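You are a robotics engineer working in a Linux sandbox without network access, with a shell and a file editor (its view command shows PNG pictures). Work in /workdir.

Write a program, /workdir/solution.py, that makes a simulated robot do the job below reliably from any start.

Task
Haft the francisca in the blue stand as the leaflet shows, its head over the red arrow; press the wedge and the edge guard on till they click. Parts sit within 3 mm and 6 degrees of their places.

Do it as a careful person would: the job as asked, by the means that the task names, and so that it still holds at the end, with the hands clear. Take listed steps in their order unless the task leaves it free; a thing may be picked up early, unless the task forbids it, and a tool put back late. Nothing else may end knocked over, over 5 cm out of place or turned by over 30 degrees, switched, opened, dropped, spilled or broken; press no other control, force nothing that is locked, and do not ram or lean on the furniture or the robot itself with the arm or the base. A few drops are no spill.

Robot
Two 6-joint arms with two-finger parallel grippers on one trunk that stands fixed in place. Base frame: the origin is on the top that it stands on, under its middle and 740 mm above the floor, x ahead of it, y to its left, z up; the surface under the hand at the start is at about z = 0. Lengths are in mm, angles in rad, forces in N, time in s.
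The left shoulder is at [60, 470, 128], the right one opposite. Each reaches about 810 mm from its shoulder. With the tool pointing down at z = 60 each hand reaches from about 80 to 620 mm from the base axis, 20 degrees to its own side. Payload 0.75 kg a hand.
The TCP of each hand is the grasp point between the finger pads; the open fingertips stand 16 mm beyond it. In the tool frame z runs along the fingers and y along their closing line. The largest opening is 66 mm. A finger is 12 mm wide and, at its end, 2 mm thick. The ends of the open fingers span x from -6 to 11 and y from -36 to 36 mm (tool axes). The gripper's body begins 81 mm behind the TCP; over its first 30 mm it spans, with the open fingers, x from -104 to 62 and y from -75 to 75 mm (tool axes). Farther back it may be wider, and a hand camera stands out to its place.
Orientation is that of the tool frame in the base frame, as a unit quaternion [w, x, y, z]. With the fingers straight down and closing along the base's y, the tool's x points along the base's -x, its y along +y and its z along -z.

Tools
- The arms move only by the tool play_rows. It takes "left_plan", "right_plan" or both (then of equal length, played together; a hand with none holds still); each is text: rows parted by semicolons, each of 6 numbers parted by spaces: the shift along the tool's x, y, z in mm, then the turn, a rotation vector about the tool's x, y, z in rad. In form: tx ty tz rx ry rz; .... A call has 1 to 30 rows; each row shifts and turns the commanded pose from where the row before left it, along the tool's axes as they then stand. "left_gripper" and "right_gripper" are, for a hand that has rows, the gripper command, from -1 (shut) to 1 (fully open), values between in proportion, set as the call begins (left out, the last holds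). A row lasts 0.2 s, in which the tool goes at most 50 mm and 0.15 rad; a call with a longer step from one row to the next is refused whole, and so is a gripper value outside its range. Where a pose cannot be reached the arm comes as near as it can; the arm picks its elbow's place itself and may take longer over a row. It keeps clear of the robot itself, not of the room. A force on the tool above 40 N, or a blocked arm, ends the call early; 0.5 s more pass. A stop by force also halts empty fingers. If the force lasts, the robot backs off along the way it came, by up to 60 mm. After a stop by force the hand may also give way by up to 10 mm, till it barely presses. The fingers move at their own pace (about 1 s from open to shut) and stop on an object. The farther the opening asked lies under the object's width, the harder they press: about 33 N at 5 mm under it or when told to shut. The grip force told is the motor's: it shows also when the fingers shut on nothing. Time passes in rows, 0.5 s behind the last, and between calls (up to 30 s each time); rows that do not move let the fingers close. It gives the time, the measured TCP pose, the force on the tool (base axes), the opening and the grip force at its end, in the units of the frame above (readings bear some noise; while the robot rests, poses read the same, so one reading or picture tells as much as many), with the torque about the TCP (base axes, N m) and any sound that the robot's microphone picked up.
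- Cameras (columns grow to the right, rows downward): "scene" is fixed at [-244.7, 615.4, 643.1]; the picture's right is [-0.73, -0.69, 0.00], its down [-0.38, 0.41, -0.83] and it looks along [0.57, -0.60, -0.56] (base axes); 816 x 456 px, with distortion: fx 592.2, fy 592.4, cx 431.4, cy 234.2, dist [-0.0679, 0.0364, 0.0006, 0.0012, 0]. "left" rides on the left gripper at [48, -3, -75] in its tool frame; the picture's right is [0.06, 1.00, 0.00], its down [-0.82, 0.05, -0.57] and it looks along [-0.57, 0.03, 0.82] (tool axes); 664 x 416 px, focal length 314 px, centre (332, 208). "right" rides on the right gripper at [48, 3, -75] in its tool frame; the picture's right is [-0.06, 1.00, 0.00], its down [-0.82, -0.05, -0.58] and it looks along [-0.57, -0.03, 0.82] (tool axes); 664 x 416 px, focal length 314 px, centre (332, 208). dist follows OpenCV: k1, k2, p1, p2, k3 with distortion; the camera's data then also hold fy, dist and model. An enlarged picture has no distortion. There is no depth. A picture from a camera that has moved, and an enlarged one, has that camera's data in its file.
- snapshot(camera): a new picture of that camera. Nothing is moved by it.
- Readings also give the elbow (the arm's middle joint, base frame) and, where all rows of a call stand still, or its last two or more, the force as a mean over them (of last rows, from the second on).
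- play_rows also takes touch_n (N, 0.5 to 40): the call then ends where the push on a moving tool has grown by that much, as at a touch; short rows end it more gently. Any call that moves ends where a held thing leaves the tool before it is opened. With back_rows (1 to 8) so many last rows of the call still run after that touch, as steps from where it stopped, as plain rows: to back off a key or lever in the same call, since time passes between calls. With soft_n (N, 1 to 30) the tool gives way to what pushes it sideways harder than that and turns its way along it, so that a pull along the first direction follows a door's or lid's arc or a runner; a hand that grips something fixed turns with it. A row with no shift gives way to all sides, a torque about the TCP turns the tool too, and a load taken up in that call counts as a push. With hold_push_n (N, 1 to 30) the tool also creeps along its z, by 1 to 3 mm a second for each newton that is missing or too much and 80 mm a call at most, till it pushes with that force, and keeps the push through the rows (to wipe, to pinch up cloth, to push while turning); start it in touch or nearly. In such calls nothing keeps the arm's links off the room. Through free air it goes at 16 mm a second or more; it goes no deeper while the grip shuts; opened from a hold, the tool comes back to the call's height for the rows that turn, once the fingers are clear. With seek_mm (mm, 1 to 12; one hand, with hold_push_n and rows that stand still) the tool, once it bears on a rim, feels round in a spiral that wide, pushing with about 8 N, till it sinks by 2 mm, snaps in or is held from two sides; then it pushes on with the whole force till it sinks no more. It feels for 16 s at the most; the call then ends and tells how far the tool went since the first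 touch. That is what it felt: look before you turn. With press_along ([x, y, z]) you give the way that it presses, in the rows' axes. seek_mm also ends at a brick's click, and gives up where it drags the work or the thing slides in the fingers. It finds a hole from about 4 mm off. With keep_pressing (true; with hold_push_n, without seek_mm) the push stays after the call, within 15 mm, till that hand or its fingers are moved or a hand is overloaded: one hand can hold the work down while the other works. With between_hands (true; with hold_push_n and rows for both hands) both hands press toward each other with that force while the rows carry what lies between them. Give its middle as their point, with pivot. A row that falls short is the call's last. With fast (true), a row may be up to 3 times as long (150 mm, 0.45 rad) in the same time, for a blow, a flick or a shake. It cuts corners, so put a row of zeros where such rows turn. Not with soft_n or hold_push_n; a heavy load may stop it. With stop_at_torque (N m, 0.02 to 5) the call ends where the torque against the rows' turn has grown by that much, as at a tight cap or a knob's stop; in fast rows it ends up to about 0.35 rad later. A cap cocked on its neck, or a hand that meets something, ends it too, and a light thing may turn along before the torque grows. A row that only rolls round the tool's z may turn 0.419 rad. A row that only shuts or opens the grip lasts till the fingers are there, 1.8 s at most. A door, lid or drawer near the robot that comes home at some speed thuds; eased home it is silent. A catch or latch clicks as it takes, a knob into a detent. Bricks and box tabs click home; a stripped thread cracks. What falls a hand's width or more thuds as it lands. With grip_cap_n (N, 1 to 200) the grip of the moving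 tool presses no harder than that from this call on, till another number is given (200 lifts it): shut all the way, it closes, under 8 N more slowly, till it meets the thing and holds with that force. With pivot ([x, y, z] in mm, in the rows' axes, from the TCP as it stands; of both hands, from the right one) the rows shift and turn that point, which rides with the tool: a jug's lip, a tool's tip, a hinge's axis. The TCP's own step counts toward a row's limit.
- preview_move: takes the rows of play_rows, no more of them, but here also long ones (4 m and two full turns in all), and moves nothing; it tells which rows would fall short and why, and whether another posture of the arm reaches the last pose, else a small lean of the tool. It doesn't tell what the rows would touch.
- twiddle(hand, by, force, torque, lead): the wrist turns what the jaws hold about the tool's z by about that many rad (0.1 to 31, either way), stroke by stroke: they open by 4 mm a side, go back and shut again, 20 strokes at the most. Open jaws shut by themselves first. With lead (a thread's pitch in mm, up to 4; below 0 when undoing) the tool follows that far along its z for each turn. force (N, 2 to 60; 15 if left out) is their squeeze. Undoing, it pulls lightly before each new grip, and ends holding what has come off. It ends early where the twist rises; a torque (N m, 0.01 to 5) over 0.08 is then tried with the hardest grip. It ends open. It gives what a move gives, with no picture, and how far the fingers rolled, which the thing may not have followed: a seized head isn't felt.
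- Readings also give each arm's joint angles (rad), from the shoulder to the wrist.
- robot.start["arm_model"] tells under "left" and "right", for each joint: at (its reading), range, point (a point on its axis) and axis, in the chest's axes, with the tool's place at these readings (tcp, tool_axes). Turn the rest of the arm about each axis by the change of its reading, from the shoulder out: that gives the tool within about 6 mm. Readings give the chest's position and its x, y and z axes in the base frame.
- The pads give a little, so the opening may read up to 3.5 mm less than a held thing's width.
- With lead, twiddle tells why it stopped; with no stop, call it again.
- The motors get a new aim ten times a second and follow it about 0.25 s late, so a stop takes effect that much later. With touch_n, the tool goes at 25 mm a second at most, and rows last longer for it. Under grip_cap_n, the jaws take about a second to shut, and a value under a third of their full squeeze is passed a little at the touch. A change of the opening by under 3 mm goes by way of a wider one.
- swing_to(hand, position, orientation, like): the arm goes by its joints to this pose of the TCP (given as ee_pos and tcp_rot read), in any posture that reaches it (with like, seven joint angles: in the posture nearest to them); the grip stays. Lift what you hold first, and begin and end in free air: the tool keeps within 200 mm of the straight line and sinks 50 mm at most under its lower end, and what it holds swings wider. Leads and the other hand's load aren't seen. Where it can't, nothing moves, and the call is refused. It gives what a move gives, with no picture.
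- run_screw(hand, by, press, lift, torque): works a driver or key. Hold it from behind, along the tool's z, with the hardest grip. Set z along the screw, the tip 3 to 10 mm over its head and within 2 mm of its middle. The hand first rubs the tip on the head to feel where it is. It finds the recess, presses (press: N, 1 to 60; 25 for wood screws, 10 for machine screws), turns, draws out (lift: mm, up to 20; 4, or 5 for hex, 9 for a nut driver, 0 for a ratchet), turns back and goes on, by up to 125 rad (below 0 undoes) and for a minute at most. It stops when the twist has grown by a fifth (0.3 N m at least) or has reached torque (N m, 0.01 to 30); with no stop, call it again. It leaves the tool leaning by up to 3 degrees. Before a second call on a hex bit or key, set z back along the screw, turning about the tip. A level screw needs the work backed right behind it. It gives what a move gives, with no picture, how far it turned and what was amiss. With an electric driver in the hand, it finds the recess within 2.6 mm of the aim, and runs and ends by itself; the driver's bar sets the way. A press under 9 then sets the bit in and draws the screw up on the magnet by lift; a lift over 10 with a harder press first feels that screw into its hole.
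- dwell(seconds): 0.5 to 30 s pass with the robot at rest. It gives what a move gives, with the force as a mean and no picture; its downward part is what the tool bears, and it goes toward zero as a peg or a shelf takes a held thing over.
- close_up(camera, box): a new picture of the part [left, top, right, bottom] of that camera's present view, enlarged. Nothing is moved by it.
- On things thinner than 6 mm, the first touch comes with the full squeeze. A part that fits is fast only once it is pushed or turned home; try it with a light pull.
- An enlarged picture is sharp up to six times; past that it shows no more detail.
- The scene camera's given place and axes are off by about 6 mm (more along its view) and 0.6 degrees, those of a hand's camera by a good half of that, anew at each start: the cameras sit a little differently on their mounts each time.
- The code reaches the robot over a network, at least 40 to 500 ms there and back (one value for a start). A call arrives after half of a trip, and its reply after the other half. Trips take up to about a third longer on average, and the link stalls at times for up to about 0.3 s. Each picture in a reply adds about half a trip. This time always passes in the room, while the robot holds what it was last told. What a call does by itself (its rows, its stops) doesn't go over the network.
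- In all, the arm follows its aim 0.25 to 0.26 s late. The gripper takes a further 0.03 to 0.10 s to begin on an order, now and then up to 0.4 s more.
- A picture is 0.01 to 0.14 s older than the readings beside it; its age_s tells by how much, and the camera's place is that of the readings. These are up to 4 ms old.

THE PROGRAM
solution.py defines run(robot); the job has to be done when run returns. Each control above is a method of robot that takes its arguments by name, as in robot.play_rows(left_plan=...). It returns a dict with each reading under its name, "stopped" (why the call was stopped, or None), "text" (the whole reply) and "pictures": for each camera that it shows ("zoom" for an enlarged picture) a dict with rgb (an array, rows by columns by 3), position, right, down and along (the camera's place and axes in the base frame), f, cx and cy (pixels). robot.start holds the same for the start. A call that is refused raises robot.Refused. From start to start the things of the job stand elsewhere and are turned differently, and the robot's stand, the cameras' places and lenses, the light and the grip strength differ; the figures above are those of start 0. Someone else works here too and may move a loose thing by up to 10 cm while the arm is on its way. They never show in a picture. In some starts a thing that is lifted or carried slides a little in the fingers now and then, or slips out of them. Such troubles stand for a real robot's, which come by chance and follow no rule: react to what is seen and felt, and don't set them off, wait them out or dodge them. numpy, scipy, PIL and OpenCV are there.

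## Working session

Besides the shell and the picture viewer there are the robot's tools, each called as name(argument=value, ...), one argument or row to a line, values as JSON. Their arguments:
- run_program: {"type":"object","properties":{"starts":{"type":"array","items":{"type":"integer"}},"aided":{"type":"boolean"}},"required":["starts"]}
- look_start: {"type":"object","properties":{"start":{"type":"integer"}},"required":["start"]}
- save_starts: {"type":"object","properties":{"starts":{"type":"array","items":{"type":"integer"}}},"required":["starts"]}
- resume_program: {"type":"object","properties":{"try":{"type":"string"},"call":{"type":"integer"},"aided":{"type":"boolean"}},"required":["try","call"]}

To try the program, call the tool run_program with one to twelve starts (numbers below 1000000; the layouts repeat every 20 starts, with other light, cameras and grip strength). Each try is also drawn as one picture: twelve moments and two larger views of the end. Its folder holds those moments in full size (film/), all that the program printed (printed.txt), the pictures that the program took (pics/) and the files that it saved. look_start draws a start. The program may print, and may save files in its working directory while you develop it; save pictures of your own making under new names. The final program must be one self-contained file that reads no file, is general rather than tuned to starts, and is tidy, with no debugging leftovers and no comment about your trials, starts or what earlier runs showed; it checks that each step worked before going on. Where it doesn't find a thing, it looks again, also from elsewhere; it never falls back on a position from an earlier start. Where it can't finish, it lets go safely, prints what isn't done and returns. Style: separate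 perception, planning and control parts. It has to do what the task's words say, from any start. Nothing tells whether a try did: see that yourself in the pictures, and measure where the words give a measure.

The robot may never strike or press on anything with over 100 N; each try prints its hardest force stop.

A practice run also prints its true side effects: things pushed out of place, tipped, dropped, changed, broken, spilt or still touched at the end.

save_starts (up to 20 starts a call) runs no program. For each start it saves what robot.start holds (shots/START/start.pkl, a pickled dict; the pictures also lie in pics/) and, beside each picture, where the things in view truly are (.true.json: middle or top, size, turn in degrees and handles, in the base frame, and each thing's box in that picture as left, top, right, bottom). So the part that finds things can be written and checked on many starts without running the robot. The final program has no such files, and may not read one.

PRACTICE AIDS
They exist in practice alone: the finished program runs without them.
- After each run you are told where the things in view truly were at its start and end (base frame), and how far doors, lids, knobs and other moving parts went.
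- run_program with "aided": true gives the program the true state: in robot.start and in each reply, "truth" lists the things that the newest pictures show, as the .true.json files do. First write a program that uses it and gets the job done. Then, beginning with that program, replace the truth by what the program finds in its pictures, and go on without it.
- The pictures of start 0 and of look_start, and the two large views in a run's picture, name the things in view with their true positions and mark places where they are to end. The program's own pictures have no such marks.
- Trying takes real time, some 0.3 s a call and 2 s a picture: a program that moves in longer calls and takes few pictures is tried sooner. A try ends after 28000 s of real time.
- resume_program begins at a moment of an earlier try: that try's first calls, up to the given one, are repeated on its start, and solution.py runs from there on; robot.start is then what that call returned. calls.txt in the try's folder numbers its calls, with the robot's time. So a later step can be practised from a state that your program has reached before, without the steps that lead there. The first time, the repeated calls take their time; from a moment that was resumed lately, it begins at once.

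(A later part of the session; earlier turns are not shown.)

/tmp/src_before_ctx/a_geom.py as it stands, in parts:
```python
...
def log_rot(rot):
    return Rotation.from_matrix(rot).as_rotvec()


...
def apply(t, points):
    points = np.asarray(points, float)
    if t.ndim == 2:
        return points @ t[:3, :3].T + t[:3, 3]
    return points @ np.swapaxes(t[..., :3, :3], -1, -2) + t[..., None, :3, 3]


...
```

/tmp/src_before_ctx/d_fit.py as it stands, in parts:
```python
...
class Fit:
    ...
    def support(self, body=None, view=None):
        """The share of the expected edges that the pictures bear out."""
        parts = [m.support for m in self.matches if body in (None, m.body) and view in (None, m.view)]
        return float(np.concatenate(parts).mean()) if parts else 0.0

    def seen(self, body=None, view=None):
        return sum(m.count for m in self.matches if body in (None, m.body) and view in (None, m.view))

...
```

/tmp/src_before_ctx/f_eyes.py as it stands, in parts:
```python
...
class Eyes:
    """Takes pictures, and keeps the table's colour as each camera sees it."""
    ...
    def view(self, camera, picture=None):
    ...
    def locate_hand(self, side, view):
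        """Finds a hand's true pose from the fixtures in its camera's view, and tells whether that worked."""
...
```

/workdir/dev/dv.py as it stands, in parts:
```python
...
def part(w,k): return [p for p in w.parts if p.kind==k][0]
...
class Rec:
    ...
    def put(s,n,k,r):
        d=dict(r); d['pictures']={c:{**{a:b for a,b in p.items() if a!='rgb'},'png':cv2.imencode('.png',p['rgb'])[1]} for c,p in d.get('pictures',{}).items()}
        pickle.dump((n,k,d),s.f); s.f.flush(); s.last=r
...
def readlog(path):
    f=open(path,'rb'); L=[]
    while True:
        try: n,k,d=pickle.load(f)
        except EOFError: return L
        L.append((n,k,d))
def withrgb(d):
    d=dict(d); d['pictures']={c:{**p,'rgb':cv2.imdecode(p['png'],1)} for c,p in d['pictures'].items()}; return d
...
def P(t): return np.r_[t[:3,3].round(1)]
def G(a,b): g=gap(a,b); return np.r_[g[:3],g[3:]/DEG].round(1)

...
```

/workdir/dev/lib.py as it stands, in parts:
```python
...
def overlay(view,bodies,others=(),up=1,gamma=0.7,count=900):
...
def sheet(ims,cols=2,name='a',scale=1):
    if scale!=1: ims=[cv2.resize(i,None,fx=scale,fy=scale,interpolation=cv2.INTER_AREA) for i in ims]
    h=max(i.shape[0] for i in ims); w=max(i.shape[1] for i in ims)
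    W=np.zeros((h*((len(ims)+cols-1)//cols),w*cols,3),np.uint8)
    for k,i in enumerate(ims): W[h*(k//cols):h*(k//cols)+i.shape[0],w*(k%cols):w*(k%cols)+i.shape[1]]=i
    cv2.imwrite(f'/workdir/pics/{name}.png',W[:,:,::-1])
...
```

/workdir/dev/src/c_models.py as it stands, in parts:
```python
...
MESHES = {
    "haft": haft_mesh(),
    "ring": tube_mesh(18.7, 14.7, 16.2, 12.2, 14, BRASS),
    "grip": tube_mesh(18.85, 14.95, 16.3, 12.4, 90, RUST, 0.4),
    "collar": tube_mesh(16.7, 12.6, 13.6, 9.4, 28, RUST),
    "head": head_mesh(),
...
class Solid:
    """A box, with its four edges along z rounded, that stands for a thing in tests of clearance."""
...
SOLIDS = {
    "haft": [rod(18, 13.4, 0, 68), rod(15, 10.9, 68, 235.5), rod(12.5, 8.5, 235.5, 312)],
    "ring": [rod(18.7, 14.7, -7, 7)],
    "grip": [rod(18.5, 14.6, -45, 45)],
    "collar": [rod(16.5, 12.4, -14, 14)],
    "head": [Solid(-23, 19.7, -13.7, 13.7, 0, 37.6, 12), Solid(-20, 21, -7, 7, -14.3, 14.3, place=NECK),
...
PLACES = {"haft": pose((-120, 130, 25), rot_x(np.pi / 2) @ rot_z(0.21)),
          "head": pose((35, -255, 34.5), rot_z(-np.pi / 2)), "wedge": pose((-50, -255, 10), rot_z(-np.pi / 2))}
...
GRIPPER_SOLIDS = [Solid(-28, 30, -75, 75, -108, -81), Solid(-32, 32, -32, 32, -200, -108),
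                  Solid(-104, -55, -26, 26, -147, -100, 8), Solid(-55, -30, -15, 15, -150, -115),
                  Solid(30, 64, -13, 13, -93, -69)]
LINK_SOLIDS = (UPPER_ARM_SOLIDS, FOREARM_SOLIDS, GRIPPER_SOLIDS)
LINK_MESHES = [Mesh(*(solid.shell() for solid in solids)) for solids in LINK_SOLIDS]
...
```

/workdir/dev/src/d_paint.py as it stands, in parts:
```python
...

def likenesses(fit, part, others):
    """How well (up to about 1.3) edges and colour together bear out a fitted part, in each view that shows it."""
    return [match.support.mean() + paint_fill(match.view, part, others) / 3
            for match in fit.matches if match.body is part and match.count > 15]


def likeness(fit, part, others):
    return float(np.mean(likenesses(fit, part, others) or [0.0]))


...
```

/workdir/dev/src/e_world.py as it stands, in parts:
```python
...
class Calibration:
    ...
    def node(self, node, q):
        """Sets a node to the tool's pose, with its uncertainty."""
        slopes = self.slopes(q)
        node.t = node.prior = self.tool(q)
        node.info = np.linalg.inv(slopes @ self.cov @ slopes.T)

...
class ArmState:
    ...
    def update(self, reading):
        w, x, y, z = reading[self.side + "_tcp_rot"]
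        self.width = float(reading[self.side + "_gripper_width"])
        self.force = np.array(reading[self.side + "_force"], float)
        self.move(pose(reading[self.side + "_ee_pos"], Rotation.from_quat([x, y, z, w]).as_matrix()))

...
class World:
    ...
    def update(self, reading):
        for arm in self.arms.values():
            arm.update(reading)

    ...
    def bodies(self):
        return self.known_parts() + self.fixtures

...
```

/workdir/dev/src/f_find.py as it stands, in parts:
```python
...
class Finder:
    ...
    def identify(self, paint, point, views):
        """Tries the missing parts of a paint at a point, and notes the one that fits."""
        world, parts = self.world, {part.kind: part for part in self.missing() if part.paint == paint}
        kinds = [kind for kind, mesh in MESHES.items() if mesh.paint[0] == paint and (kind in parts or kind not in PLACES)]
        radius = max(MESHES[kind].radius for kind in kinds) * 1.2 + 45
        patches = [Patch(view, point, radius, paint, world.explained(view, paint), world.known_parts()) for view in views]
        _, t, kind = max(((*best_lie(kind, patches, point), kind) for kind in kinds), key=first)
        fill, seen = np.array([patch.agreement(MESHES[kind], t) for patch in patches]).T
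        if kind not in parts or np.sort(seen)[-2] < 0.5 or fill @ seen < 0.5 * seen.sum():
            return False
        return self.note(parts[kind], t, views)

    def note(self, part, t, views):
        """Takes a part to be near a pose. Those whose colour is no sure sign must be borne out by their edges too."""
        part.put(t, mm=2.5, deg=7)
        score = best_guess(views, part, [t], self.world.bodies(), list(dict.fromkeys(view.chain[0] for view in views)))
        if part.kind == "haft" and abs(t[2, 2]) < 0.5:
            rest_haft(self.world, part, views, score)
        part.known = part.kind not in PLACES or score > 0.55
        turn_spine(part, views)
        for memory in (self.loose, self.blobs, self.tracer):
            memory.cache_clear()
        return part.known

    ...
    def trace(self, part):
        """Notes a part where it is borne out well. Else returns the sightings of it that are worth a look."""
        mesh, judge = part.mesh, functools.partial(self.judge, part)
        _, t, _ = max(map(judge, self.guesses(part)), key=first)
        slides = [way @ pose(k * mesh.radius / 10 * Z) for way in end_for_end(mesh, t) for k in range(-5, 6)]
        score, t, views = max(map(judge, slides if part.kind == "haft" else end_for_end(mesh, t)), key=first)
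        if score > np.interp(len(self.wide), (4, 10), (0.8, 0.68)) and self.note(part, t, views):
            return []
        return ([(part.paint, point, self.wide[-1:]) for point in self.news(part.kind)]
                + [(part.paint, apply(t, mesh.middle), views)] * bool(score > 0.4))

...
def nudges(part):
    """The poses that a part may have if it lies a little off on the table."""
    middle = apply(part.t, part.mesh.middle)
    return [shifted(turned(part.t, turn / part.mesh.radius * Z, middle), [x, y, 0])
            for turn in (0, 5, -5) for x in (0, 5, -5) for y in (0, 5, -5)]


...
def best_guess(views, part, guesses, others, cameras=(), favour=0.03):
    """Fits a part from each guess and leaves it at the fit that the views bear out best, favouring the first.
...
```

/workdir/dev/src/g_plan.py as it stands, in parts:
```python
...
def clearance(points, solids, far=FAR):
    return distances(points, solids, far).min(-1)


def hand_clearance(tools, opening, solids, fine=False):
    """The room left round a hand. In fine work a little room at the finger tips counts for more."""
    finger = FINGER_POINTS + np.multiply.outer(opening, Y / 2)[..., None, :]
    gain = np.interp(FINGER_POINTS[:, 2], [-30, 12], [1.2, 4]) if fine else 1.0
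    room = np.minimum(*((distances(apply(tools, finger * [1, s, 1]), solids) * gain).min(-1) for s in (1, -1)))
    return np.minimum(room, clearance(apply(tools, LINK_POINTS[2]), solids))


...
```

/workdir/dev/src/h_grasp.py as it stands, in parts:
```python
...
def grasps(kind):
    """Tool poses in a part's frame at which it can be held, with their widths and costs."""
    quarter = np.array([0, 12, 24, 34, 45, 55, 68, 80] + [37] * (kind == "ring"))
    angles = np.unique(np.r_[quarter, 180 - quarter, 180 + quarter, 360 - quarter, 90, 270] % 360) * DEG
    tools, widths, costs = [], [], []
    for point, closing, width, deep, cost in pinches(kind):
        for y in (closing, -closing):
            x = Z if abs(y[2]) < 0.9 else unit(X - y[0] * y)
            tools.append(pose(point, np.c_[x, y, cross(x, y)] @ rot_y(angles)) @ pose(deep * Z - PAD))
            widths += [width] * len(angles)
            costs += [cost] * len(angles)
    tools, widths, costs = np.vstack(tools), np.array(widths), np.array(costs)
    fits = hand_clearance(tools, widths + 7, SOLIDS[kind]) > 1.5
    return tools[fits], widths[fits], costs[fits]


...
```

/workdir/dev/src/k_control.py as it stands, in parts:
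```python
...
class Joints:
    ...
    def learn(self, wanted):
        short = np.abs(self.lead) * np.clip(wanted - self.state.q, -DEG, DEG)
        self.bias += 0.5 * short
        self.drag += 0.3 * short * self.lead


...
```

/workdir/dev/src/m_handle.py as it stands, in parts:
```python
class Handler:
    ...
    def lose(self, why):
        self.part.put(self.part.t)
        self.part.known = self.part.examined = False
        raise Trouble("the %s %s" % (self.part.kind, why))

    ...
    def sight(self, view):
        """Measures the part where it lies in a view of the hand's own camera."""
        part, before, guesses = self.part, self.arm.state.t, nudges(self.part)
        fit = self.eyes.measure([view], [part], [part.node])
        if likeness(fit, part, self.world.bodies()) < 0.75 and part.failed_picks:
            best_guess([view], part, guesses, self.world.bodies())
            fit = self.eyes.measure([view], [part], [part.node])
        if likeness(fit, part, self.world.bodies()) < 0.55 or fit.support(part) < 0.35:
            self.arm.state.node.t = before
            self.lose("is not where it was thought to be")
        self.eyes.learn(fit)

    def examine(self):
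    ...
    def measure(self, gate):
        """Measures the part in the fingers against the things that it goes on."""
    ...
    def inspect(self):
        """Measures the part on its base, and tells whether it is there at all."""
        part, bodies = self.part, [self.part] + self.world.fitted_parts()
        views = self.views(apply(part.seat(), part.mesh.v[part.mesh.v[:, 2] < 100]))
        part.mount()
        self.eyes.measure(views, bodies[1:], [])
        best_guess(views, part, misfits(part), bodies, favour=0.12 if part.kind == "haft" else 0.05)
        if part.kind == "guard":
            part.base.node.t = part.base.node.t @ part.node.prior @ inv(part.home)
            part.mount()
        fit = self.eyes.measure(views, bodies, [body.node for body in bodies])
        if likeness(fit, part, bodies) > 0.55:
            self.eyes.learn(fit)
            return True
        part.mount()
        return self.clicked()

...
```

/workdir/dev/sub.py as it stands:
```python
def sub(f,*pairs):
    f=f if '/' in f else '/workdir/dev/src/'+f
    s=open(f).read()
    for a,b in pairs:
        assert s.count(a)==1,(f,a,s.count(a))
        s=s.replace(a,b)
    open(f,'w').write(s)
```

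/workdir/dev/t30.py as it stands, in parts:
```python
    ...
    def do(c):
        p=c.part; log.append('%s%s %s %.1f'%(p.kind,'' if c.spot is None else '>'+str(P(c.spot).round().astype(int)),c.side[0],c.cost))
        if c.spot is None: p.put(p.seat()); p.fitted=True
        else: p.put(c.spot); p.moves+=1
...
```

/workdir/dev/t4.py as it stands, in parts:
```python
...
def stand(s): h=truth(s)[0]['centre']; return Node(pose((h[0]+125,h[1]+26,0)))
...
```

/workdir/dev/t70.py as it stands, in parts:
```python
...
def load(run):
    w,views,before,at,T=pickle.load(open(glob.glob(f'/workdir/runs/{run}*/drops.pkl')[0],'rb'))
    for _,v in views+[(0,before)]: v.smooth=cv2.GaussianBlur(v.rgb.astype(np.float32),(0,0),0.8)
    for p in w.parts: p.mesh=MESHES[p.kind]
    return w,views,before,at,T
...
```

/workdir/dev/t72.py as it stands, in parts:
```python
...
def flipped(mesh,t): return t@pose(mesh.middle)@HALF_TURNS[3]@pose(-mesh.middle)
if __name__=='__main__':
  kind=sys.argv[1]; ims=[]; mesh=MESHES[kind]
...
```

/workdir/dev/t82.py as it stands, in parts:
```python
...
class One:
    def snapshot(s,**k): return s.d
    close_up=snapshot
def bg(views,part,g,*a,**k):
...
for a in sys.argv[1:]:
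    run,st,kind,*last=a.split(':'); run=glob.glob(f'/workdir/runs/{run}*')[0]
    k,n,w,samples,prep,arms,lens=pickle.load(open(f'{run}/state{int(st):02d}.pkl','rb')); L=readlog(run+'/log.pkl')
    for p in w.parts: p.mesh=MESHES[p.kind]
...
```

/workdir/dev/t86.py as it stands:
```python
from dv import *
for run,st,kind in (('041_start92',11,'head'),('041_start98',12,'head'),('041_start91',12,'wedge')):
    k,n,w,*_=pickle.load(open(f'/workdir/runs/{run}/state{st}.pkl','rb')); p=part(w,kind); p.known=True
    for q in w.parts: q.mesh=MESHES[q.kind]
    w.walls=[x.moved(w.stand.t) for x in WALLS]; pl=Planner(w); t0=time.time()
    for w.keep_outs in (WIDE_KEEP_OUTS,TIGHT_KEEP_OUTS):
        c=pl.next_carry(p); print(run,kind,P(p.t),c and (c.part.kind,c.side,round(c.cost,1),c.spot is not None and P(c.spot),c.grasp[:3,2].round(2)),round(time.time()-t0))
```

```bash
cd /workdir/dev; ls ../runs/043_start112/*.jpg | tail -22 | xargs -n1 basename | tr '\n' ' '; python - <<'E'
import cv2,glob,numpy as np
ims=[cv2.imread(glob.glob(f'/workdir/runs/043_start{r}/o{k:03d}*')[0])[:416,:664] for r,k in ((112,38),(112,39),(119,38),(119,39))]
cv2.imwrite('/workdir/pics/a.png',np.vstack([np.hstack(ims[:2]),np.hstack(ims[2:])]))
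E
awk '/CARRY head/{c++} c>=1' ../runs/043_start112/dev.txt | grep -v "identify" | cut -c1-170 | sed -n '1,8p;70,140p'; cat t81.py; python t81.py 043_start119 260 270
```

```text
o043_head.jpg o044_head.jpg o045_head.jpg o046_hold.jpg o047_hold.jpg o048_hold.jpg o049_hold.jpg o050_head.jpg o051_head.jpg o052_head.jpg o053_head.jpg o054_hold.jpg o055_head.jpg o056_head.jpg o057_wedge.jpg o058_wedge.jpg o059_hold.jpg o060_wedge.jpg o061_wedge.jpg o062_wedge.jpg o063_wedge.jpg o064_wedge.jpg CARRY head right cost 0.7 spot None w 12 open 34 back 50 grasp [48.   0.  28.5] call 270 t None
  travel left [424. 405. 353.] err 2.9 call 272
  travel right [ 304. -292.  108.] err 3.2 call 276
   fit 38 head [0.12] E[0.3 8.3 2.5] y-3 t3/91 L 0.06 arm 6.7/0.6
  !! TROUBLE the head is not where it was thought to be call 277
STATE 8 call 277
  travel right [ 425. -404.  349.] err 2.5 call 278
  travel right [ 250. -420.  298.] err 1.6 call 281
  travel right [ 288. -113.  182.] err 3.7 call 356
  locate right True [ 1.8 -0.8 -1.2 -0.  -0.2  0.1]
  travel right [ 111. -209.  299.] err 2.1 call 359
  locate right True [-0.4 -0.   0.2  0.  -0.1  0.1]
  travel right [ 404. -289.  158.] err 1.5 call 362
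  locate right True [ 0.8 -0.5 -1.2 -0.1  0.2 -0. ]
  travel right [ 279. -150.  188.] err 4.8 call 365
  locate right True [ 1.5 -0.3 -1.3  0.1 -0.1  0.1]
  travel right [ 320. -137.  295.] err 5.8 call 367
  locate right True [-0.  -0.5 -0.3  0.1 -0.1  0.1]
  travel right [ 424. -406.  350.] err 0.5 call 370
  travel left [401. 268. 177.] err 1.6 call 371
  locate left True [-0.1 -0.2 -0.2  0.   0.1 -0. ]
  travel left [401. 269. 177.] err 1.3 call 373
  locate left True [-0.3 -0.1 -0.1 -0.   0.1  0. ]
  travel left [424. 405. 353.] err 3.0 call 375
  travel right [ 251. -141.  297.] err 3.1 call 376
  locate right True [-0.5 -0.9 -0.5 -0.1 -0.  -0. ]
  travel right [ 425. -404.  350.] err 2.1 call 379
  travel left [397. 271. 160.] err 1.7 call 380
  locate left True [-0.1 -0.  -0.1  0.   0.1 -0. ]
  travel left [403. 263. 166.] err 3.1 call 382
  locate left False [-0.  0.  0. -0. -0.  0.]
  travel left [426. 404. 352.] err 3.3 call 384
  travel right [ 322. -488.  298.] err 3.0 call 385
  locate right True [-0.3  0.9  0.4 -0.2  0.1  0. ]
  travel right [ 424. -406.  350.] err 0.2 call 387
  travel left [401. 262. 164.] err 2.1 call 388
  locate left False [ 0.  0.  0.  0. -0.  0.]
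  travel left [427. 247. 178.] err 0.9 call 390
  locate left False [ 0.  0.  0.  0. -0. -0.]
  travel left [180. 487. 300.] err 2.7 call 392
  locate left True [-0.6  0.4  0.2  0.   0.   0.1]
  travel left [429. 245. 179.] err 3.5 call 394
  locate left False [ 0. -0.  0.  0. -0.  0.]
  travel left [413. 228. 183.] err 3.2 call 396
  locate left False [ 0.  0.  0.  0. -0. -0.]
  travel left [424. 404. 354.] err 3.9 call 398
  travel right [ 320. -139.  299.] err 1.7 call 399
  locate right True [-0.6 -0.7 -0.4 -0.1  0.   0.1]
  travel right [ 402. -330.  168.] err 2.1 call 401
  locate right True [ 1.2 -0.6 -0.7 -0.1  0.1 -0.1]
  travel right [ 263. -198.  190.] err 2.9 call 404
  locate right True [ 1.4  0.3 -1.1  0.2 -0.1  0.1]
  travel right [ 425. -404.  351.] err 1.7 call 406
  travel left [180. 488. 304.] err 4.2 call 407
  locate left True [-0.6  0.4  0.2  0.   0.   0.1]
  travel left [424. 404. 351.] err 2.0 call 409
  travel right [ 391. -278.  298.] err 2.6 call 410
  locate right True [ 0.4 -0.5 -0.1  0.2  0.2  0. ]
  travel right [ 426. -404.  349.] err 3.0 call 412
  travel left [180. 279. 303.] err 3.0 call 413
  locate left True [-0.4 -0.1 -0.2  0.  -0.   0. ]
  travel left [424. 404. 352.] err 2.8 call 415
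  travel right [ 182. -209.  299.] err 2.8 call 416
  locate right True [-0.3 -0.3 -0.2 -0.  -0.1 -0.1]
  !! TROUBLE cannot find the head call 417
STATE 10 call 417
  travel right [ 424. -404.  350.] err 2.0 call 418
  travel right [ 250. -420.  299.] err 1.3 call 420
  locate right True [-1.1  0.4  0.4 -0.2  0.1  0. ]
  travel right [ 424. -405.  350.] err 0.7 call 424
  travel left [403. 261. 180.] err 3.6 call 425
  locate left True [ 0.3 -0.3 -0.2  0.   0.2 -0.1]
  travel left [423. 405. 353.] err 3.4 call 427
  travel right [ 111. -209.  300.] err 1.2 call 428
  locate right True [-0.3 -0.3  0.   0.  -0.2  0.1]
  travel right [ 408. -290.  154.] err 1.3 call 431
  locate right True [ 0.9  0.2 -1.  -0.   0.2 -0.1]
  travel right [ 248. -218.  206.] err 3.0 call 434
  locate right True [-0.3  0.  -0.4  0.1 -0.  -0. ]
from dv import *
L=readlog(f'/workdir/runs/{sys.argv[1]}/log.pkl')
for i in range(int(sys.argv[2]),int(sys.argv[3])+1):
    n,k,d=L[i]; s='left' if any('left' in str(x) for x in list(k)+[k.get('hand',''),k.get('camera','')]) else 'right'
    print(i,n,{a:(b if not isinstance(b,str) else b.count(';')+1) for a,b in k.items() if a not in('orientation','like','position')},d.get('stopped'),*[np.round(d[s+x],2) for x in('_ee_pos','_force','_joint angles','_gripper_width') if s+x in d]); 
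    if len(sys.argv)>4: print(d['text'][:600])
260 snapshot {'camera': 1} None
261 play_rows {'right_plan': 4} None [ 415.6 -243.7   75.7] [ 2.8 -0.4  4. ] [0.15 0.31 0.   2.1  1.36 1.06 0.77] 33.9
262 play_rows {'right_plan': 3} None [ 419.2 -242.9   74.8] [ 0.7 -6.3  9.9] [0.15 0.31 0.   2.11 1.39 1.04 0.76] 33.9
263 play_rows {'right_plan': 3} None [ 418.9 -243.    74.6] [ -6.7 -11.4  14.5] [0.15 0.31 0.   2.11 1.38 1.05 0.76] 33.9
264 play_rows {'right_plan': 3} None [ 419.7 -243.1   74.2] [ -5.3 -12.4  17.1] [0.15 0.31 0.   2.1  1.38 1.04 0.77] 33.9
265 play_rows {'right_plan': 1, 'right_gripper': -1.0} None [ 415.2 -242.6   74.1] [-11.5 -18.   20.9] [0.15 0.31 0.   2.1  1.36 1.06 0.77] 14.3
266 play_rows {'right_plan': 23} stopped in row 20 (right hand): the held thing left the tool; the commanded pose is now the measured one [ 411.6 -238.   142.7] [-0.3  0.8  3.2] [0.16 0.16 0.   2.04 1.26 1.13 0.97] 0.0
267 play_rows {'right_plan': 1, 'right_gripper': -1.0} None [ 411.5 -238.   142.5] [-1.  -0.2  3.3] [0.16 0.16 0.   2.04 1.26 1.13 0.96] 0.0
268 play_rows {'right_plan': 3} None [ 411.4 -238.1  142.3] [ 0.6 -0.8  3.5] [0.16 0.16 0.   2.05 1.26 1.13 0.96] 0.0
269 play_rows {'right_plan': 1, 'right_gripper': -0.3424242424242424} None [ 412.4 -238.   142.2] [ 2.4 -0.4  2.9] [0.16 0.16 0.   2.05 1.27 1.13 0.96] 22.1
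270 play_rows {'right_plan': 7} None [ 410.6 -284.6  157.8] [-0.4  1.2 -5.4] [0.03 0.11 0.   2.04 1.18 1.25 0.99] 22.1
```

View /workdir/pics/a.png

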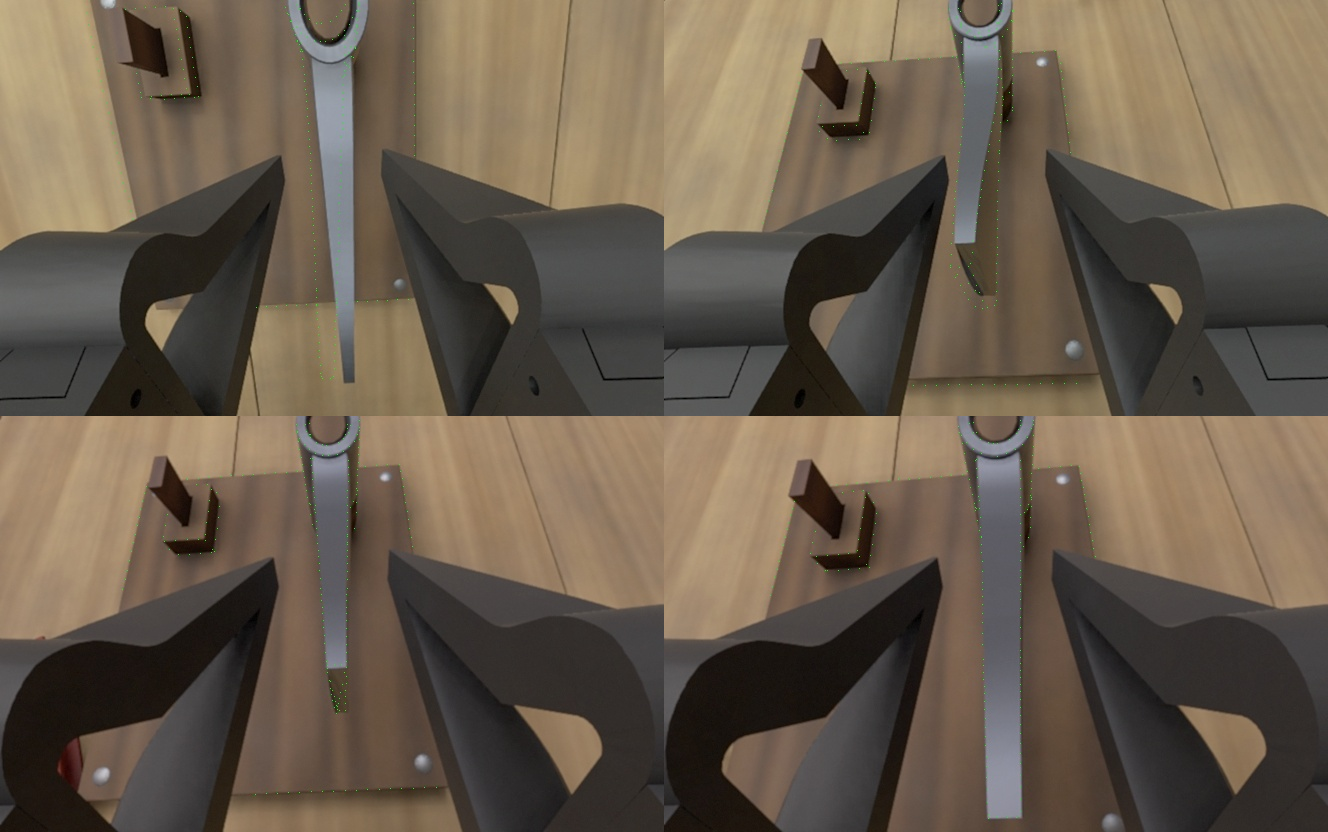

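```bash
cd /workdir/dev; sed -n 1,134p src/c_models.py; cat > t90.py <<'E'
from dv import *
for kind in MESHES:
    tools,widths,costs=grasps(kind); c=clearance(apply(inv(tools),MESHES[kind].specks),GRIPPER_SOLIDS); c2=clearance(apply(inv(tools),PART_POINTS[kind]),GRIPPER_SOLIDS)
    print(kind,len(tools),len(MESHES[kind].specks),[(c<x).sum() for x in (0,3,6,10)],[(c2<x).sum() for x in (0,3,6,10)])
    if kind=='head':
        for t,a,b,k in zip(tools,c,c2,costs):
            if abs(t[0,3]-56.1)<0.1 and abs(t[2,3]-27.9)<0.1: print(t[:3,2].round(2),t[:3,0].round(2),a,b,k,clearance(apply(inv(t),MESHES[kind].v),GRIPPER_SOLIDS))
E
python t90.py; sed -i 's/f=Finder(w,v,{kind:b} if kind!=.head. else {})/f=Finder(w,v,{kind:b} if kind!="head" else {})/' t82.py; (python t82.py 043_start112:8:head:300 > /tmp/o1.txt 2>&1 &) ; python t82.py 043_start119:7:head:295; sleep 10; cat /tmp/o1.txt
```

```text
# The fixtures' frame has its origin on the table under the socket; the arrow points along -y.
# The parts' frames have z along the haft and x along the oval's long axis, toward the edge.

HAFT_BALANCE, HAFT_SHOULDER, HAFT_TIP, HAFT_THICKNESS = 134.0, 235.5, 312.0, 21.8
ARROW_SHELL = prism([(0, -101.1), (17, -76.4), (5.9, -76.4), (5.9, -43), (-5.9, -43), (-5.9, -76.4), (-17, -76.4)],
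                    8, 8.1, RED)
ARROW = Mesh(ARROW_SHELL)


def stand_mesh():
    bolts = [turned_shell([(7.2, 7.2, 8), (7.2, 7.2, 12.8)], STEEL, place=pose((x, y, 0)), n=6)
             for x in (-37, 37) for y in (-102, 47)]
    socket = turned_shell([(21.3, 25.8, 8), (21.3, 25.8, 15.8), (15.7, 20.3, 15.8), (14.7, 19.2, 8.1)], BLUE, True)
    return Mesh(box(-50, 50, -115, 60, 0, 8, BLUE), socket, ARROW_SHELL, *bolts)


def cradle_mesh():
    blocks = [box(x0, x1, y - 7.5, y + 7.5, z0, z1, WALNUT) for y in (-80, 85)
              for x0, x1, z0, z1 in ((-144, -96, 4, 13), (-144, -139.6, 13, 20.5), (-100.4, -96, 13, 20.5))]
    return Mesh(box(-144, -96, -114.5, 92, 0, 4, WALNUT), *blocks)


def haft_mesh():
    profile = [(16, 11.4, 0), (18, 13.4, 3.2), (18, 13.4, 68), (15, 10.9, 68), (15, 10.9, 235.5),
               (12.5, 8.5, 235.5), (12.5, 8.5, 306.8), (10.3, 6.3, 312)]
    slot = [slab(-a, a, -b, b, z) for a, b, z in ((12.4, 1.0, 286), (11.9, 2.5, 306.8), (9.1, 2.9, 312))]
    return Mesh(turned_shell(profile, WOOD, n=40), loft(slot, WOOD))


def head_mesh():
    sections = []
    for x, low, high in ((17, 2.9, 34.5), (36, 11.4, 36.3), (55, 15.3, 43.5), (75, 14.3, 55.4),
                         (96, 6.8, 69.8), (116.5, -2.2, 80.2)):
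        xs = np.array([116.5, 120.1, 121.4, 120.1, 116.5]) if x > 100 else np.full(5, x)
        zs, half = np.linspace(low, high, 5), 7.9 - 0.062 * (xs - 17)
        sections.append(np.vstack([np.c_[xs, -half, zs], np.c_[xs, half, zs][::-1]]))
    eye = turned_shell([(19.7, 13.7, 0), (19.7, 13.7, 37.6), (14, 9.8, 37.6), (14, 9.8, 0)], STEEL, True)
    return Mesh(eye, box(-23, -17, -7.9, 7.9, 1.8, 36, STEEL), loft(sections, STEEL))


def tube_mesh(a, b, inner_a, inner_b, length, paint, slack=0.2):
    profile = [(a, b, -length / 2), (a, b, length / 2), (inner_a, inner_b, length / 2), (inner_a, inner_b, -length / 2)]
    return Mesh(turned_shell(profile, paint, True, n=36), slack=slack)


def slab(x0, x1, y0, y1, z):
    return np.array([(x0, y0, z), (x1, y0, z), (x1, y1, z), (x0, y1, z)], float)


def guard_mesh():
    channel = [(44.6, 4.1, 7), (44.6, 4.1, -13.4), (49.2, 7.35, -13.4), (49.2, 7.35, 7), (48, 7.35, 7.3)]
    spine = [(45.8 + 2.2 * np.cos(a), 5.15 + 2.2 * np.cos(a), 11.3 + 2.2 * np.sin(a)) for a in np.arange(5) * np.pi / 8]
    return Mesh(loft([slab(-a, a, -b, b, z) for a, b, z in channel + spine], RED))


def finger_mesh(side, sections):
    return Mesh(loft([slab(x0, x1, side * y0, side * y1, z) for x0, x1, y0, y1, z in sections], BLACK))


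FIXTURES = {
    "stand": stand_mesh(),
    "left board": Mesh(box(-70, 80, 140, 340, 0, 10, WALNUT),
                       turned_shell([(8, 11.5, 10), (8, 11.5, 24)], WALNUT, place=pose((45, 290.5, 0)), n=16)),
    "right board": Mesh(box(-90, 80, -405, -215, 0, 10, WALNUT), box(-62, -38, -275, -235, 10, 23.6, WALNUT),
                        turned_shell([(13.8, 18, 10), (13.8, 18, 34.3), (8.5, 12.5, 34.3), (8.5, 12.5, 70)], WALNUT,
                                     place=pose((35, -255, 0)), n=24)),
    "cradle": cradle_mesh(),
}
MESHES = {
    "haft": haft_mesh(),
    "ring": tube_mesh(18.7, 14.7, 16.2, 12.2, 14, BRASS),
    "grip": tube_mesh(18.85, 14.95, 16.3, 12.4, 90, RUST, 0.4),
    "collar": tube_mesh(16.7, 12.6, 13.6, 9.4, 28, RUST),
    "head": head_mesh(),
    "wedge": Mesh(loft([slab(-10, 10, -0.8, 0.8, 0), slab(-10, 10, -3.5, 3.5, 43)], WALNUT)),
    "guard": guard_mesh(),
}
FINGER_TIPS = [finger_mesh(s, [(-1, 8.8, 0, 1.3, 16), (-16, 19.3, 3.4, 21.7, -34)]) for s in (1, -1)]
FINGER_ROOTS = [finger_mesh(s, [(-16, 20, 2.5, 21, -30), (-22, 29, 2.5, 24, -41), (-26, 32, 2.5, 26, -49),
                                (-26, 30, 2.5, 26, -57), (-20, 23, 2.5, 26, -62), (-20, 23, 2.5, 26, -81)])
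                for s in (1, -1)]


class Solid:
    """A box, with its four edges along z rounded, that stands for a thing in tests of clearance."""

    def __init__(self, x0, x1, y0, y1, z0, z1, rounding=0.0, place=pose()):
        self.t = place @ pose(((x0 + x1) / 2, (y0 + y1) / 2, (z0 + z1) / 2))
        self.half, self.rounding = np.abs([x1 - x0, y1 - y0, z1 - z0]) / 2, rounding

    def moved(self, t):
        other = copy.copy(self)
        other.t = t @ self.t
        return other

    def distance(self, points):
        d = np.abs((points - self.t[:3, 3]) @ self.t[:3, :3]) - self.half
        flat = d[:, :2] + self.rounding
        side = np.hypot(*np.maximum(flat, 0).T) + np.minimum(flat.max(1), 0) - self.rounding
        return np.hypot(np.maximum(side, 0), np.maximum(d[:, 2], 0)) + np.minimum(np.maximum(side, d[:, 2]), 0)

    def surface(self, spacing):
        """Points spread over the solid's faces."""
        grid = np.array(list(itertools.product(*(np.linspace(-h, h, int(2 * h / spacing) + 2) for h in self.half))))
        grid = grid[np.isclose(np.abs(grid), self.half).any(1)]
        core = np.clip(grid[:, :2], self.rounding - self.half[:2], self.half[:2] - self.rounding)
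        out = np.linalg.norm(grid[:, :2] - core, axis=1, keepdims=True)
        grid[:, :2] = core + (grid[:, :2] - core) * np.minimum(self.rounding / np.maximum(out, 1e-9), 1)
        return apply(self.t, grid)

    def shell(self):
        a, b, h = self.half
        if self.rounding:
            return turned_shell([(a, b, -h), (a, b, h)], BLACK, place=self.t, n=12)
        return box(-a, a, -b, b, -h, h, BLACK, self.t)


def rod(a, b, z0, z1, place=pose()):
    return Solid(-a, a, -b, b, z0, z1, min(a, b), place)


NECK = pose((37, 0, 24.3), rot_y(-15 * DEG))
SOLIDS = {
    "haft": [rod(18, 13.4, 0, 68), rod(15, 10.9, 68, 235.5), rod(12.5, 8.5, 235.5, 312)],
    "ring": [rod(18.7, 14.7, -7, 7)],
    "grip": [rod(18.5, 14.6, -45, 45)],
    "collar": [rod(16.5, 12.4, -14, 14)],
    "head": [Solid(-23, 19.7, -13.7, 13.7, 0, 37.6, 12), Solid(-20, 21, -7, 7, -14.3, 14.3, place=NECK),
             Solid(55, 90, -5, 5, 11, 62), Solid(88, 121, -3, 3, -2, 80)],
    "wedge": [Solid(-10, 10, -3.2, 3.2, 0, 43)],
    "guard": [Solid(-49, 49, -7.4, 7.4, -13.7, 13.7)],
}
haft 6012 900 [np.int64(56), np.int64(216), np.int64(424), np.int64(752)] [np.int64(118), np.int64(260), np.int64(492), np.int64(866)]
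ring 5184 900 [np.int64(0), np.int64(0), np.int64(0), np.int64(0)] [np.int64(0), np.int64(0), np.int64(0), np.int64(0)]
grip 7476 900 [np.int64(36), np.int64(192), np.int64(276), np.int64(508)] [np.int64(36), np.int64(196), np.int64(276), np.int64(516)]
collar 6144 900 [np.int64(0), np.int64(0), np.int64(0), np.int64(0)] [np.int64(0), np.int64(0), np.int64(0), np.int64(0)]
head 383 900 [np.int64(0), np.int64(1), np.int64(27), np.int64(61)] [np.int64(8), np.int64(30), np.int64(59), np.int64(93)]
[-0.83  0.   -0.56] [-0.56  0.    0.83] 3.442209849170794 -1.9396986318867988 0.7 1.6791318639167372
wedge 576 900 [np.int64(0), np.int64(0), np.int64(0), np.int64(0)] [np.int64(0), np.int64(0), np.int64(0), np.int64(0)]
guard 768 900 [np.int64(0), np.int64(0), np.int64(0), np.int64(1)] [np.int64(0), np.int64(0), np.int64(0), np.int64(2)]
news [] [ 399. -224.   73.]
043_start119:7:head:295 1 0 0s [(0.77, 1, 0), (0.76, 1, 0), (0.75, 1, 5), (0.28, 1, 20)] []
043_start119:7:head:295 2 1 10s [(0.7, 2, 1), (0.7, 2, 1), (0.68, 2, 1), (0.24, 2, 21)] [([425.0, 120.0, 11.0], 2, False), ([520.0, 125.0, 46.0], 2, False)]
043_start119:7:head:295 3 4 20s [(0.74, 3, 1), (0.72, 3, 1), (0.71, 3, 1), (0.24, 2, 21)] [([399.0, -187.0, 56.0], 2, False), ([425.0, 120.0, 11.0], 3, False), ([400.0, -190.0, 41.0], 2, False), ([401.0, -224.0, 61.0], 2, False)]
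043_start119:7:head:295 4 5 22s [(0.71, 4, 1), (0.71, 4, 1), (0.7, 4, 1), (0.13, 3, 26)] [([409.0, -220.0, 56.0], 3, False), ([399.0, -175.0, 61.0], 3, False), ([400.0, -194.0, 46.0], 3, False)]
043_start119:7:head:295 5 6 28s [(0.63, 4, 1), (0.63, 4, 1), (0.63, 4, 1), (0.12, 4, 21)] [([389.0, -179.0, 61.0], 4, False), ([406.0, -220.0, 61.0], 4, False), ([399.0, -203.0, 56.0], 4, False)]
043_start119:7:head:295 6 6 20s [(0.59, 4, 1), (0.59, 4, 1), (0.59, 4, 1), (0.09, 4, 21)] [([404.0, -209.0, 61.0], 4, False), ([389.0, -179.0, 61.0], 4, False)]
  => False [-1.   4.6 66. ] tilt 2 91
news [] [ 300. -274.   73.]
043_start112:8:head:300 1 0 0s [(0.63, 1, 3), (0.62, 1, 3), (0.58, 1, 6), (0.58, 1, 5)] []
043_start112:8:head:300 2 2 1s [(0.67, 2, 4), (0.67, 2, 3), (0.67, 2, 3), (0.66, 2, 3)] []
043_start112:8:head:300 3 3 10s [(0.61, 3, 3), (0.57, 3, 3), (0.57, 3, 3), (0.54, 3, 3)] [([305.0, -288.0, 51.0], 2, False), ([311.0, -256.0, 36.0], 2, False)]
043_start112:8:head:300 4 4 22s [(0.57, 3, 3), (0.57, 3, 3), (0.55, 4, 3), (0.54, 3, 3)] [([306.0, -232.0, 51.0], 3, False), ([303.0, -275.0, 61.0], 3, False), ([311.0, -256.0, 36.0], 3, False)]
043_start112:8:head:300 5 4 19s [(0.57, 4, 3), (0.57, 4, 3), (0.56, 4, 3), (0.56, 4, 3)] [([299.0, -231.0, 61.0], 4, False), ([303.0, -275.0, 61.0], 4, False)]
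043_start112:8:head:300 6 5 29s [(0.59, 4, 3), (0.57, 4, 3), (0.56, 4, 3), (0.56, 4, 3)] [([303.0, -247.0, 61.0], 4, False), ([302.0, -231.0, 56.0], 4, False), ([303.0, -275.0, 61.0], 4, False)]
043_start112:8:head:300 7 5 1s [(0.59, 4, 3), (0.57, 4, 3), (0.56, 4, 3), (0.56, 4, 3)] []
  => False [0.3 8.3 2.5] tilt 3 91
```

```bash
cd /workdir/dev; cat > t91.py <<'E'
from dv import *
class One:
    def snapshot(s,**k): return s.d
    close_up=snapshot
def replay(run,st,upto):
    run=glob.glob(f'/workdir/runs/{run}*')[0]
    k,n,w,samples,prep,arms,lens=pickle.load(open(f'{run}/state{int(st):02d}.pkl','rb')); L=readlog(run+'/log.pkl')
    for p in w.parts: p.mesh=MESHES[p.kind]
    r=One(); r.start={'pictures':lens}; e=Eyes(r,w); e.samples=samples
    for m,kk,d in L[n+1:upto]:
        if m not in('snapshot','close_up'): w.update(d)
    r.d=withrgb(L[upto][2]); return w,e,e.view(L[upto][1]['camera']),L
if __name__=='__main__':
    w,e,v,L=replay('043_start112',7,277); p=part(w,'head'); a=w.arms['right']
    print(P(w.stand.t),log_rot(w.stand.t[:3,:3])/DEG,np.sqrt(np.diag(np.linalg.inv(a.node.info)))/[1,1,1,DEG,DEG,DEG], G(w.stand.t@PLACES['head'],p.t))
    ims=[overlay(v,[p]+w.fixtures,w.bodies(),count=500)]
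    t=a.t; print(e.locate_hand('right',v),G(t,a.t)); ims.append(overlay(v,[p]+w.fixtures,w.bodies(),count=500))
    f=e.measure([v],[p],[p.node]); print(G(t,a.t),f.support(p),likeness(f,p,w.bodies())); ims.append(overlay(v,[p]+w.fixtures,w.bodies(),count=500))
    sheet([cv2.dilate(i,np.ones((2,2))) for i in ims],3)
E
python t91.py; grep -n "STATE\|locate right\|found" ../runs/043_start112/dev.txt | head -30
```

```text
[264.8  32.1   0. ] [-0.    0.    0.53] [1.12 1.43 1.06 0.33 0.36 0.27] [-0. -0.  0. -0.  0. -0.]
True [ 4.  -4.5  1.5  0.4 -0.2  0.3]
[ 4.1 -4.6  1.6  0.4 -0.3  0.2] 0.737423049615314 0.8985206363795689
2:STATE 1 call 3
16:  locate right True [  8.4  11.1 -14.8  -2.6  -1.7  -1.1]
18:  locate right True [ 7.8 -7.8 -3.4  1.   0.1  0.4]
20:  locate right True [-2.1  0.8 -3.4 -0.3 -0.1  0. ]
26: found 
41:  locate right True [ 4.6 -3.4  0.1  0.3 -0.8 -0.5]
56:STATE 2 call 84
68:  locate right True [ 1.7 -1.8  0.   0.5  0.6  0.2]
94:STATE 3 call 138
106:  locate right True [ 2.4 -0.4 -0.9 -0.   0.6 -0.1]
111:  locate right True [-0.1 -1.5  0.5  0.3 -0.1 -0.2]
121:  locate right True [ 1.2 -1.  -0.4  0.3  0.5  0.3]
130:STATE 4 call 187
142:  locate right True [ 0.6 -0.5 -0.4 -0.   0.3  0.3]
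160:STATE 5 call 231
165:STATE 6 call 235
174:  locate right True [0.7 0.1 0.  0.1 0.3 0. ]
186:STATE 7 call 270
192:STATE 8 call 277
195:  locate right True [-4.8  4.3  0.6 -0.1  0.1  0.1]
197:  locate right True [ 5.6 -1.2 -3.4  0.1 -0.1  0.3]
201:  locate right True [-0.2  0.  -0.2 -0.1 -0.2  0.1]
206:  locate right True [ 0.  -2.8 -1.  -0.1  0.2  0. ]
210:  locate right True [ 3.5  0.1 -2.1  0.3 -0.   0.1]
215:  locate right True [ 0.1  0.  -0.4  0.  -0.1  0.1]
223:  locate right True [-1.3 -1.1 -0.7 -0.1 -0.1  0. ]
237:  locate right True [-0.3  1.8  0.6 -0.4  0.1 -0. ]
249:  locate right True [-1.4 -0.7  0.9 -0.2 -0.  -0. ]
254:  locate right True [ 2.6  0.1 -1.8  0.1  0.1  0.2]
267:  locate right True [-1.9 -1.3 -0.   0.   0.  -0.1]
```

View /workdir/pics/a.png

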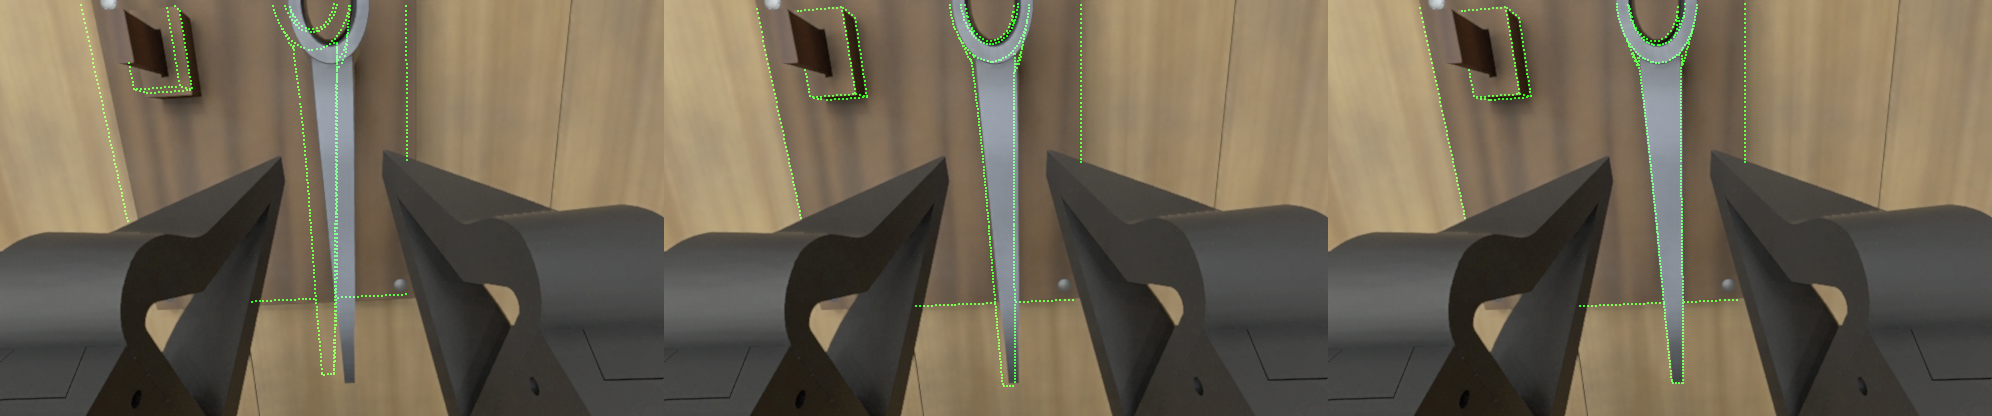

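```bash
cd /workdir/dev; python - <<'E'
from sub import sub
sub('m_handle.py',('''        part, before, guesses = self.part, self.arm.state.t, nudges(self.part)
        fit = self.eyes.measure([view], [part], [part.node])
        if likeness(fit, part, self.world.bodies()) < 0.75 and part.failed_picks:
            best_guess([view], part, guesses, self.world.bodies())
            fit = self.eyes.measure([view], [part], [part.node])
        if likeness(fit, part, self.world.bodies()) < 0.55 or fit.support(part) < 0.35:
            self.arm.state.node.t = before
            self.lose("is not where it was thought to be")
        self.eyes.learn(fit)
''','''        part, hand, bodies = self.part, self.arm.state.node, self.world.bodies()
        before, guesses = hand.t, nudges(part)
        fit = self.eyes.measure([view], [part], [part.node])
        if likeness(fit, part, bodies) < LEAST_LIKENESS[part.kind] + (0.2 if part.failed_picks else 0.08):
            hand.t = before
            self.eyes.locate_hand(self.side, view)
            before = hand.t
            best_guess([view], part, guesses, bodies)
            fit = self.eyes.measure([view], [part], [part.node])
        if likeness(fit, part, bodies) < LEAST_LIKENESS[part.kind] or fit.support(part) < 0.35:
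            hand.t = before
            part.put(guesses[0])
            self.lose("is not where it was thought to be")
        self.eyes.learn(fit)
'''),('''        if likeness(fit, part, bodies) > 0.55:
''','''        if likeness(fit, part, bodies) > LEAST_LIKENESS[part.kind]:
'''))
sub('d_paint.py',('''def likenesses(fit''','''# Steel mirrors what lies round it, so that the head shows less like its model than the other parts do.
LEAST_LIKENESS = {kind: 0.45 if kind == "head" else 0.55 for kind in MESHES}


def likenesses(fit'''))
sub('f_find.py',('''part.kind not in PLACES or score > 0.55''','''part.kind not in PLACES or score > LEAST_LIKENESS[part.kind]'''),
('''fill @ seen < 0.5 * seen.sum():''','''fill @ seen < (0.1 if kind == "head" else 0.5) * seen.sum():'''),
('''        if score > np.interp(len(self.wide), (4, 10), (0.8, 0.68)) and self.note(part, t, views):
''','''        need = LEAST_LIKENESS["head"] if part.kind == "head" else np.interp(len(self.wide), (4, 10), (0.8, 0.68))
        if score > need and self.note(part, t, views):
'''))
sub('c_models.py',('''Solid(30, 64, -13, 13, -93, -69)]''','''Solid(30, 64, -13, 13, -93, -69)]
FINGER_RAIL = Solid(-22, 25, -40, 40, -81, -71)'''))
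sub('h_grasp.py',('''    fits = hand_clearance(tools, widths + 7, SOLIDS[kind]) > 1.5
''','''    fits = hand_clearance(tools, widths + 7, SOLIDS[kind]) > 1.5
    fits &= clearance(apply(inv(tools), PART_POINTS[kind]), [FINGER_RAIL, *GRIPPER_SOLIDS]) > 2
'''))
E
(python t82.py 043_start112:8:head:300 043_start119:7:head:295 > /tmp/o1.txt 2>&1; python t86.py >> /tmp/o1.txt; python t30.py 0 1 2 3 4 5 6 7 >> /tmp/o1.txt ) & python t30.py 8 9 10 11 12 13 14 15 16 17 18 19; wait; cat /tmp/o1.txt;  for r in 109 127; do grep -B6 -A3 "out of reach" ../runs/043_start$r/dev.txt | cut -c1-150; done
```

```text
8 21 |; ring l 5.1
9 14 |
10 14 |
11 15 grip>[ 60 160  45] l 0.4; |
12 14 |; ring l 4.6
13 12 |
14 10 |
15 14 |; wedge l 5.4
16 27 guard>[ 400 -200   13] r 0.0; grip>[ 40 200  45] l 2.4; |
17 13 |
18 9 |
19 11 guard>[ 120 -140   49] r 3.6; |; wedge l 4.9
news [] [ 300. -274.   73.]
043_start112:8:head:300 1 0 1s [(0.63, 1, 3), (0.62, 1, 3), (0.58, 1, 6), (0.58, 1, 5)] []
043_start112:8:head:300 2 2 1s [(0.67, 2, 4), (0.67, 2, 3), (0.67, 2, 3), (0.66, 2, 3)] []
  => True [ 3.   1.7 -0.1] tilt 1 91
   plan ('right', np.float64(1.7), np.float64(33.7))
news [] [ 399. -224.   73.]
043_start119:7:head:295 1 0 0s [(0.77, 1, 0), (0.77, 1, 0), (0.76, 1, 0), (0.75, 1, 5)] []
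  => True [ 0.7  0.2 -0.3] tilt 1 91
   plan ('right', np.float64(3.2), np.float64(32.956))
041_start92 head [ 386.1 -217.9   13.8] ('head', 'right', np.float64(4.2), False, array([-0.39,  0.91, -0.11])) 0
041_start92 head [ 386.1 -217.9   13.8] ('head', 'right', np.float64(4.2), False, array([-0.39,  0.91, -0.11])) 1
041_start98 head [ 408.2 -230.4   17.7] ('head', 'right', np.float64(4.5), False, array([0., 1., 0.])) 0
041_start98 head [ 408.2 -230.4   17.7] ('head', 'right', np.float64(4.5), False, array([0., 1., 0.])) 0
041_start91 wedge [259.3  -1.5  10. ] ('wedge', 'right', np.float64(4.5), False, array([-0.71,  0.  , -0.71])) 0
041_start91 wedge [259.3  -1.5  10. ] ('wedge', 'right', np.float64(4.5), False, array([-0.71,  0.  , -0.71])) 0
0 16 |
1 22 ring>[440 440   7] l 2.9; ring>[140  40   7] r 3.7; |
2 17 |
3 12 |
4 18 collar>[ 440 -260   14] r 0.2; ring>[ 40 140   7] l 3.7; |
5 8 |
6 16 grip>[ 500 -440   45] r 1.2; |
7 19 ring>[ 340 -160    7] l 4.9; |
  inspect True short 0.2 off 0.7 turn 4.5 twists [ 0.7 -3.4]
STATE 3 call 135
CARRY grip right cost 1.0 spot None w 30 open 52 back 50 grasp [ 1.3 -0.   4.4] call 135 t None
  travel left [426. 406. 350.] err 1.9 call 136
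  travel right [ 36. 148. 164.] err 2.0 call 139
   fit 16 grip [0.86] E[-1.1  1.8  0.1] y1 t0/0 L 1.14 arm 0.2/0.1
  !! TROUBLE the right arm was stopped: out of reach call 142
STATE 4 call 142
CARRY grip left cost 1.9 spot None w 37 open 59 back 50 grasp [-1.2 -4.3 34.8] call 142 t 277.7
  travel right [ 423. -405.  349.] err 2.1 call 144
STATE 2 call 64
  travel left [425. 405. 354.] err 4.5 call 66
CARRY haft right cost 4.0 spot None w 30 open 41 back 50 grasp [  0.8  -2.9 156.3] call 68 t None
  travel right [ 75. -73.  66.] err 1.5 call 71
   fit 7 haft [0.74] E[0.4 1.4 0.1] y0 t90/90 L 1.05 arm 1.3/0.2
   fit 8 haft [0.78] E[ 0.8  0.9 -0.7] y0 t90/90 L 1.07 arm 1.0/0.3
  !! TROUBLE the right arm was stopped: out of reach call 75
STATE 3 call 77
CARRY haft right cost 4.9 spot None w 30 open 52 back 28 grasp [  1.8   6.7 179.2] call 77 t 182.7
  travel right [ 99. -82.  58.] err 2.8 call 81
```

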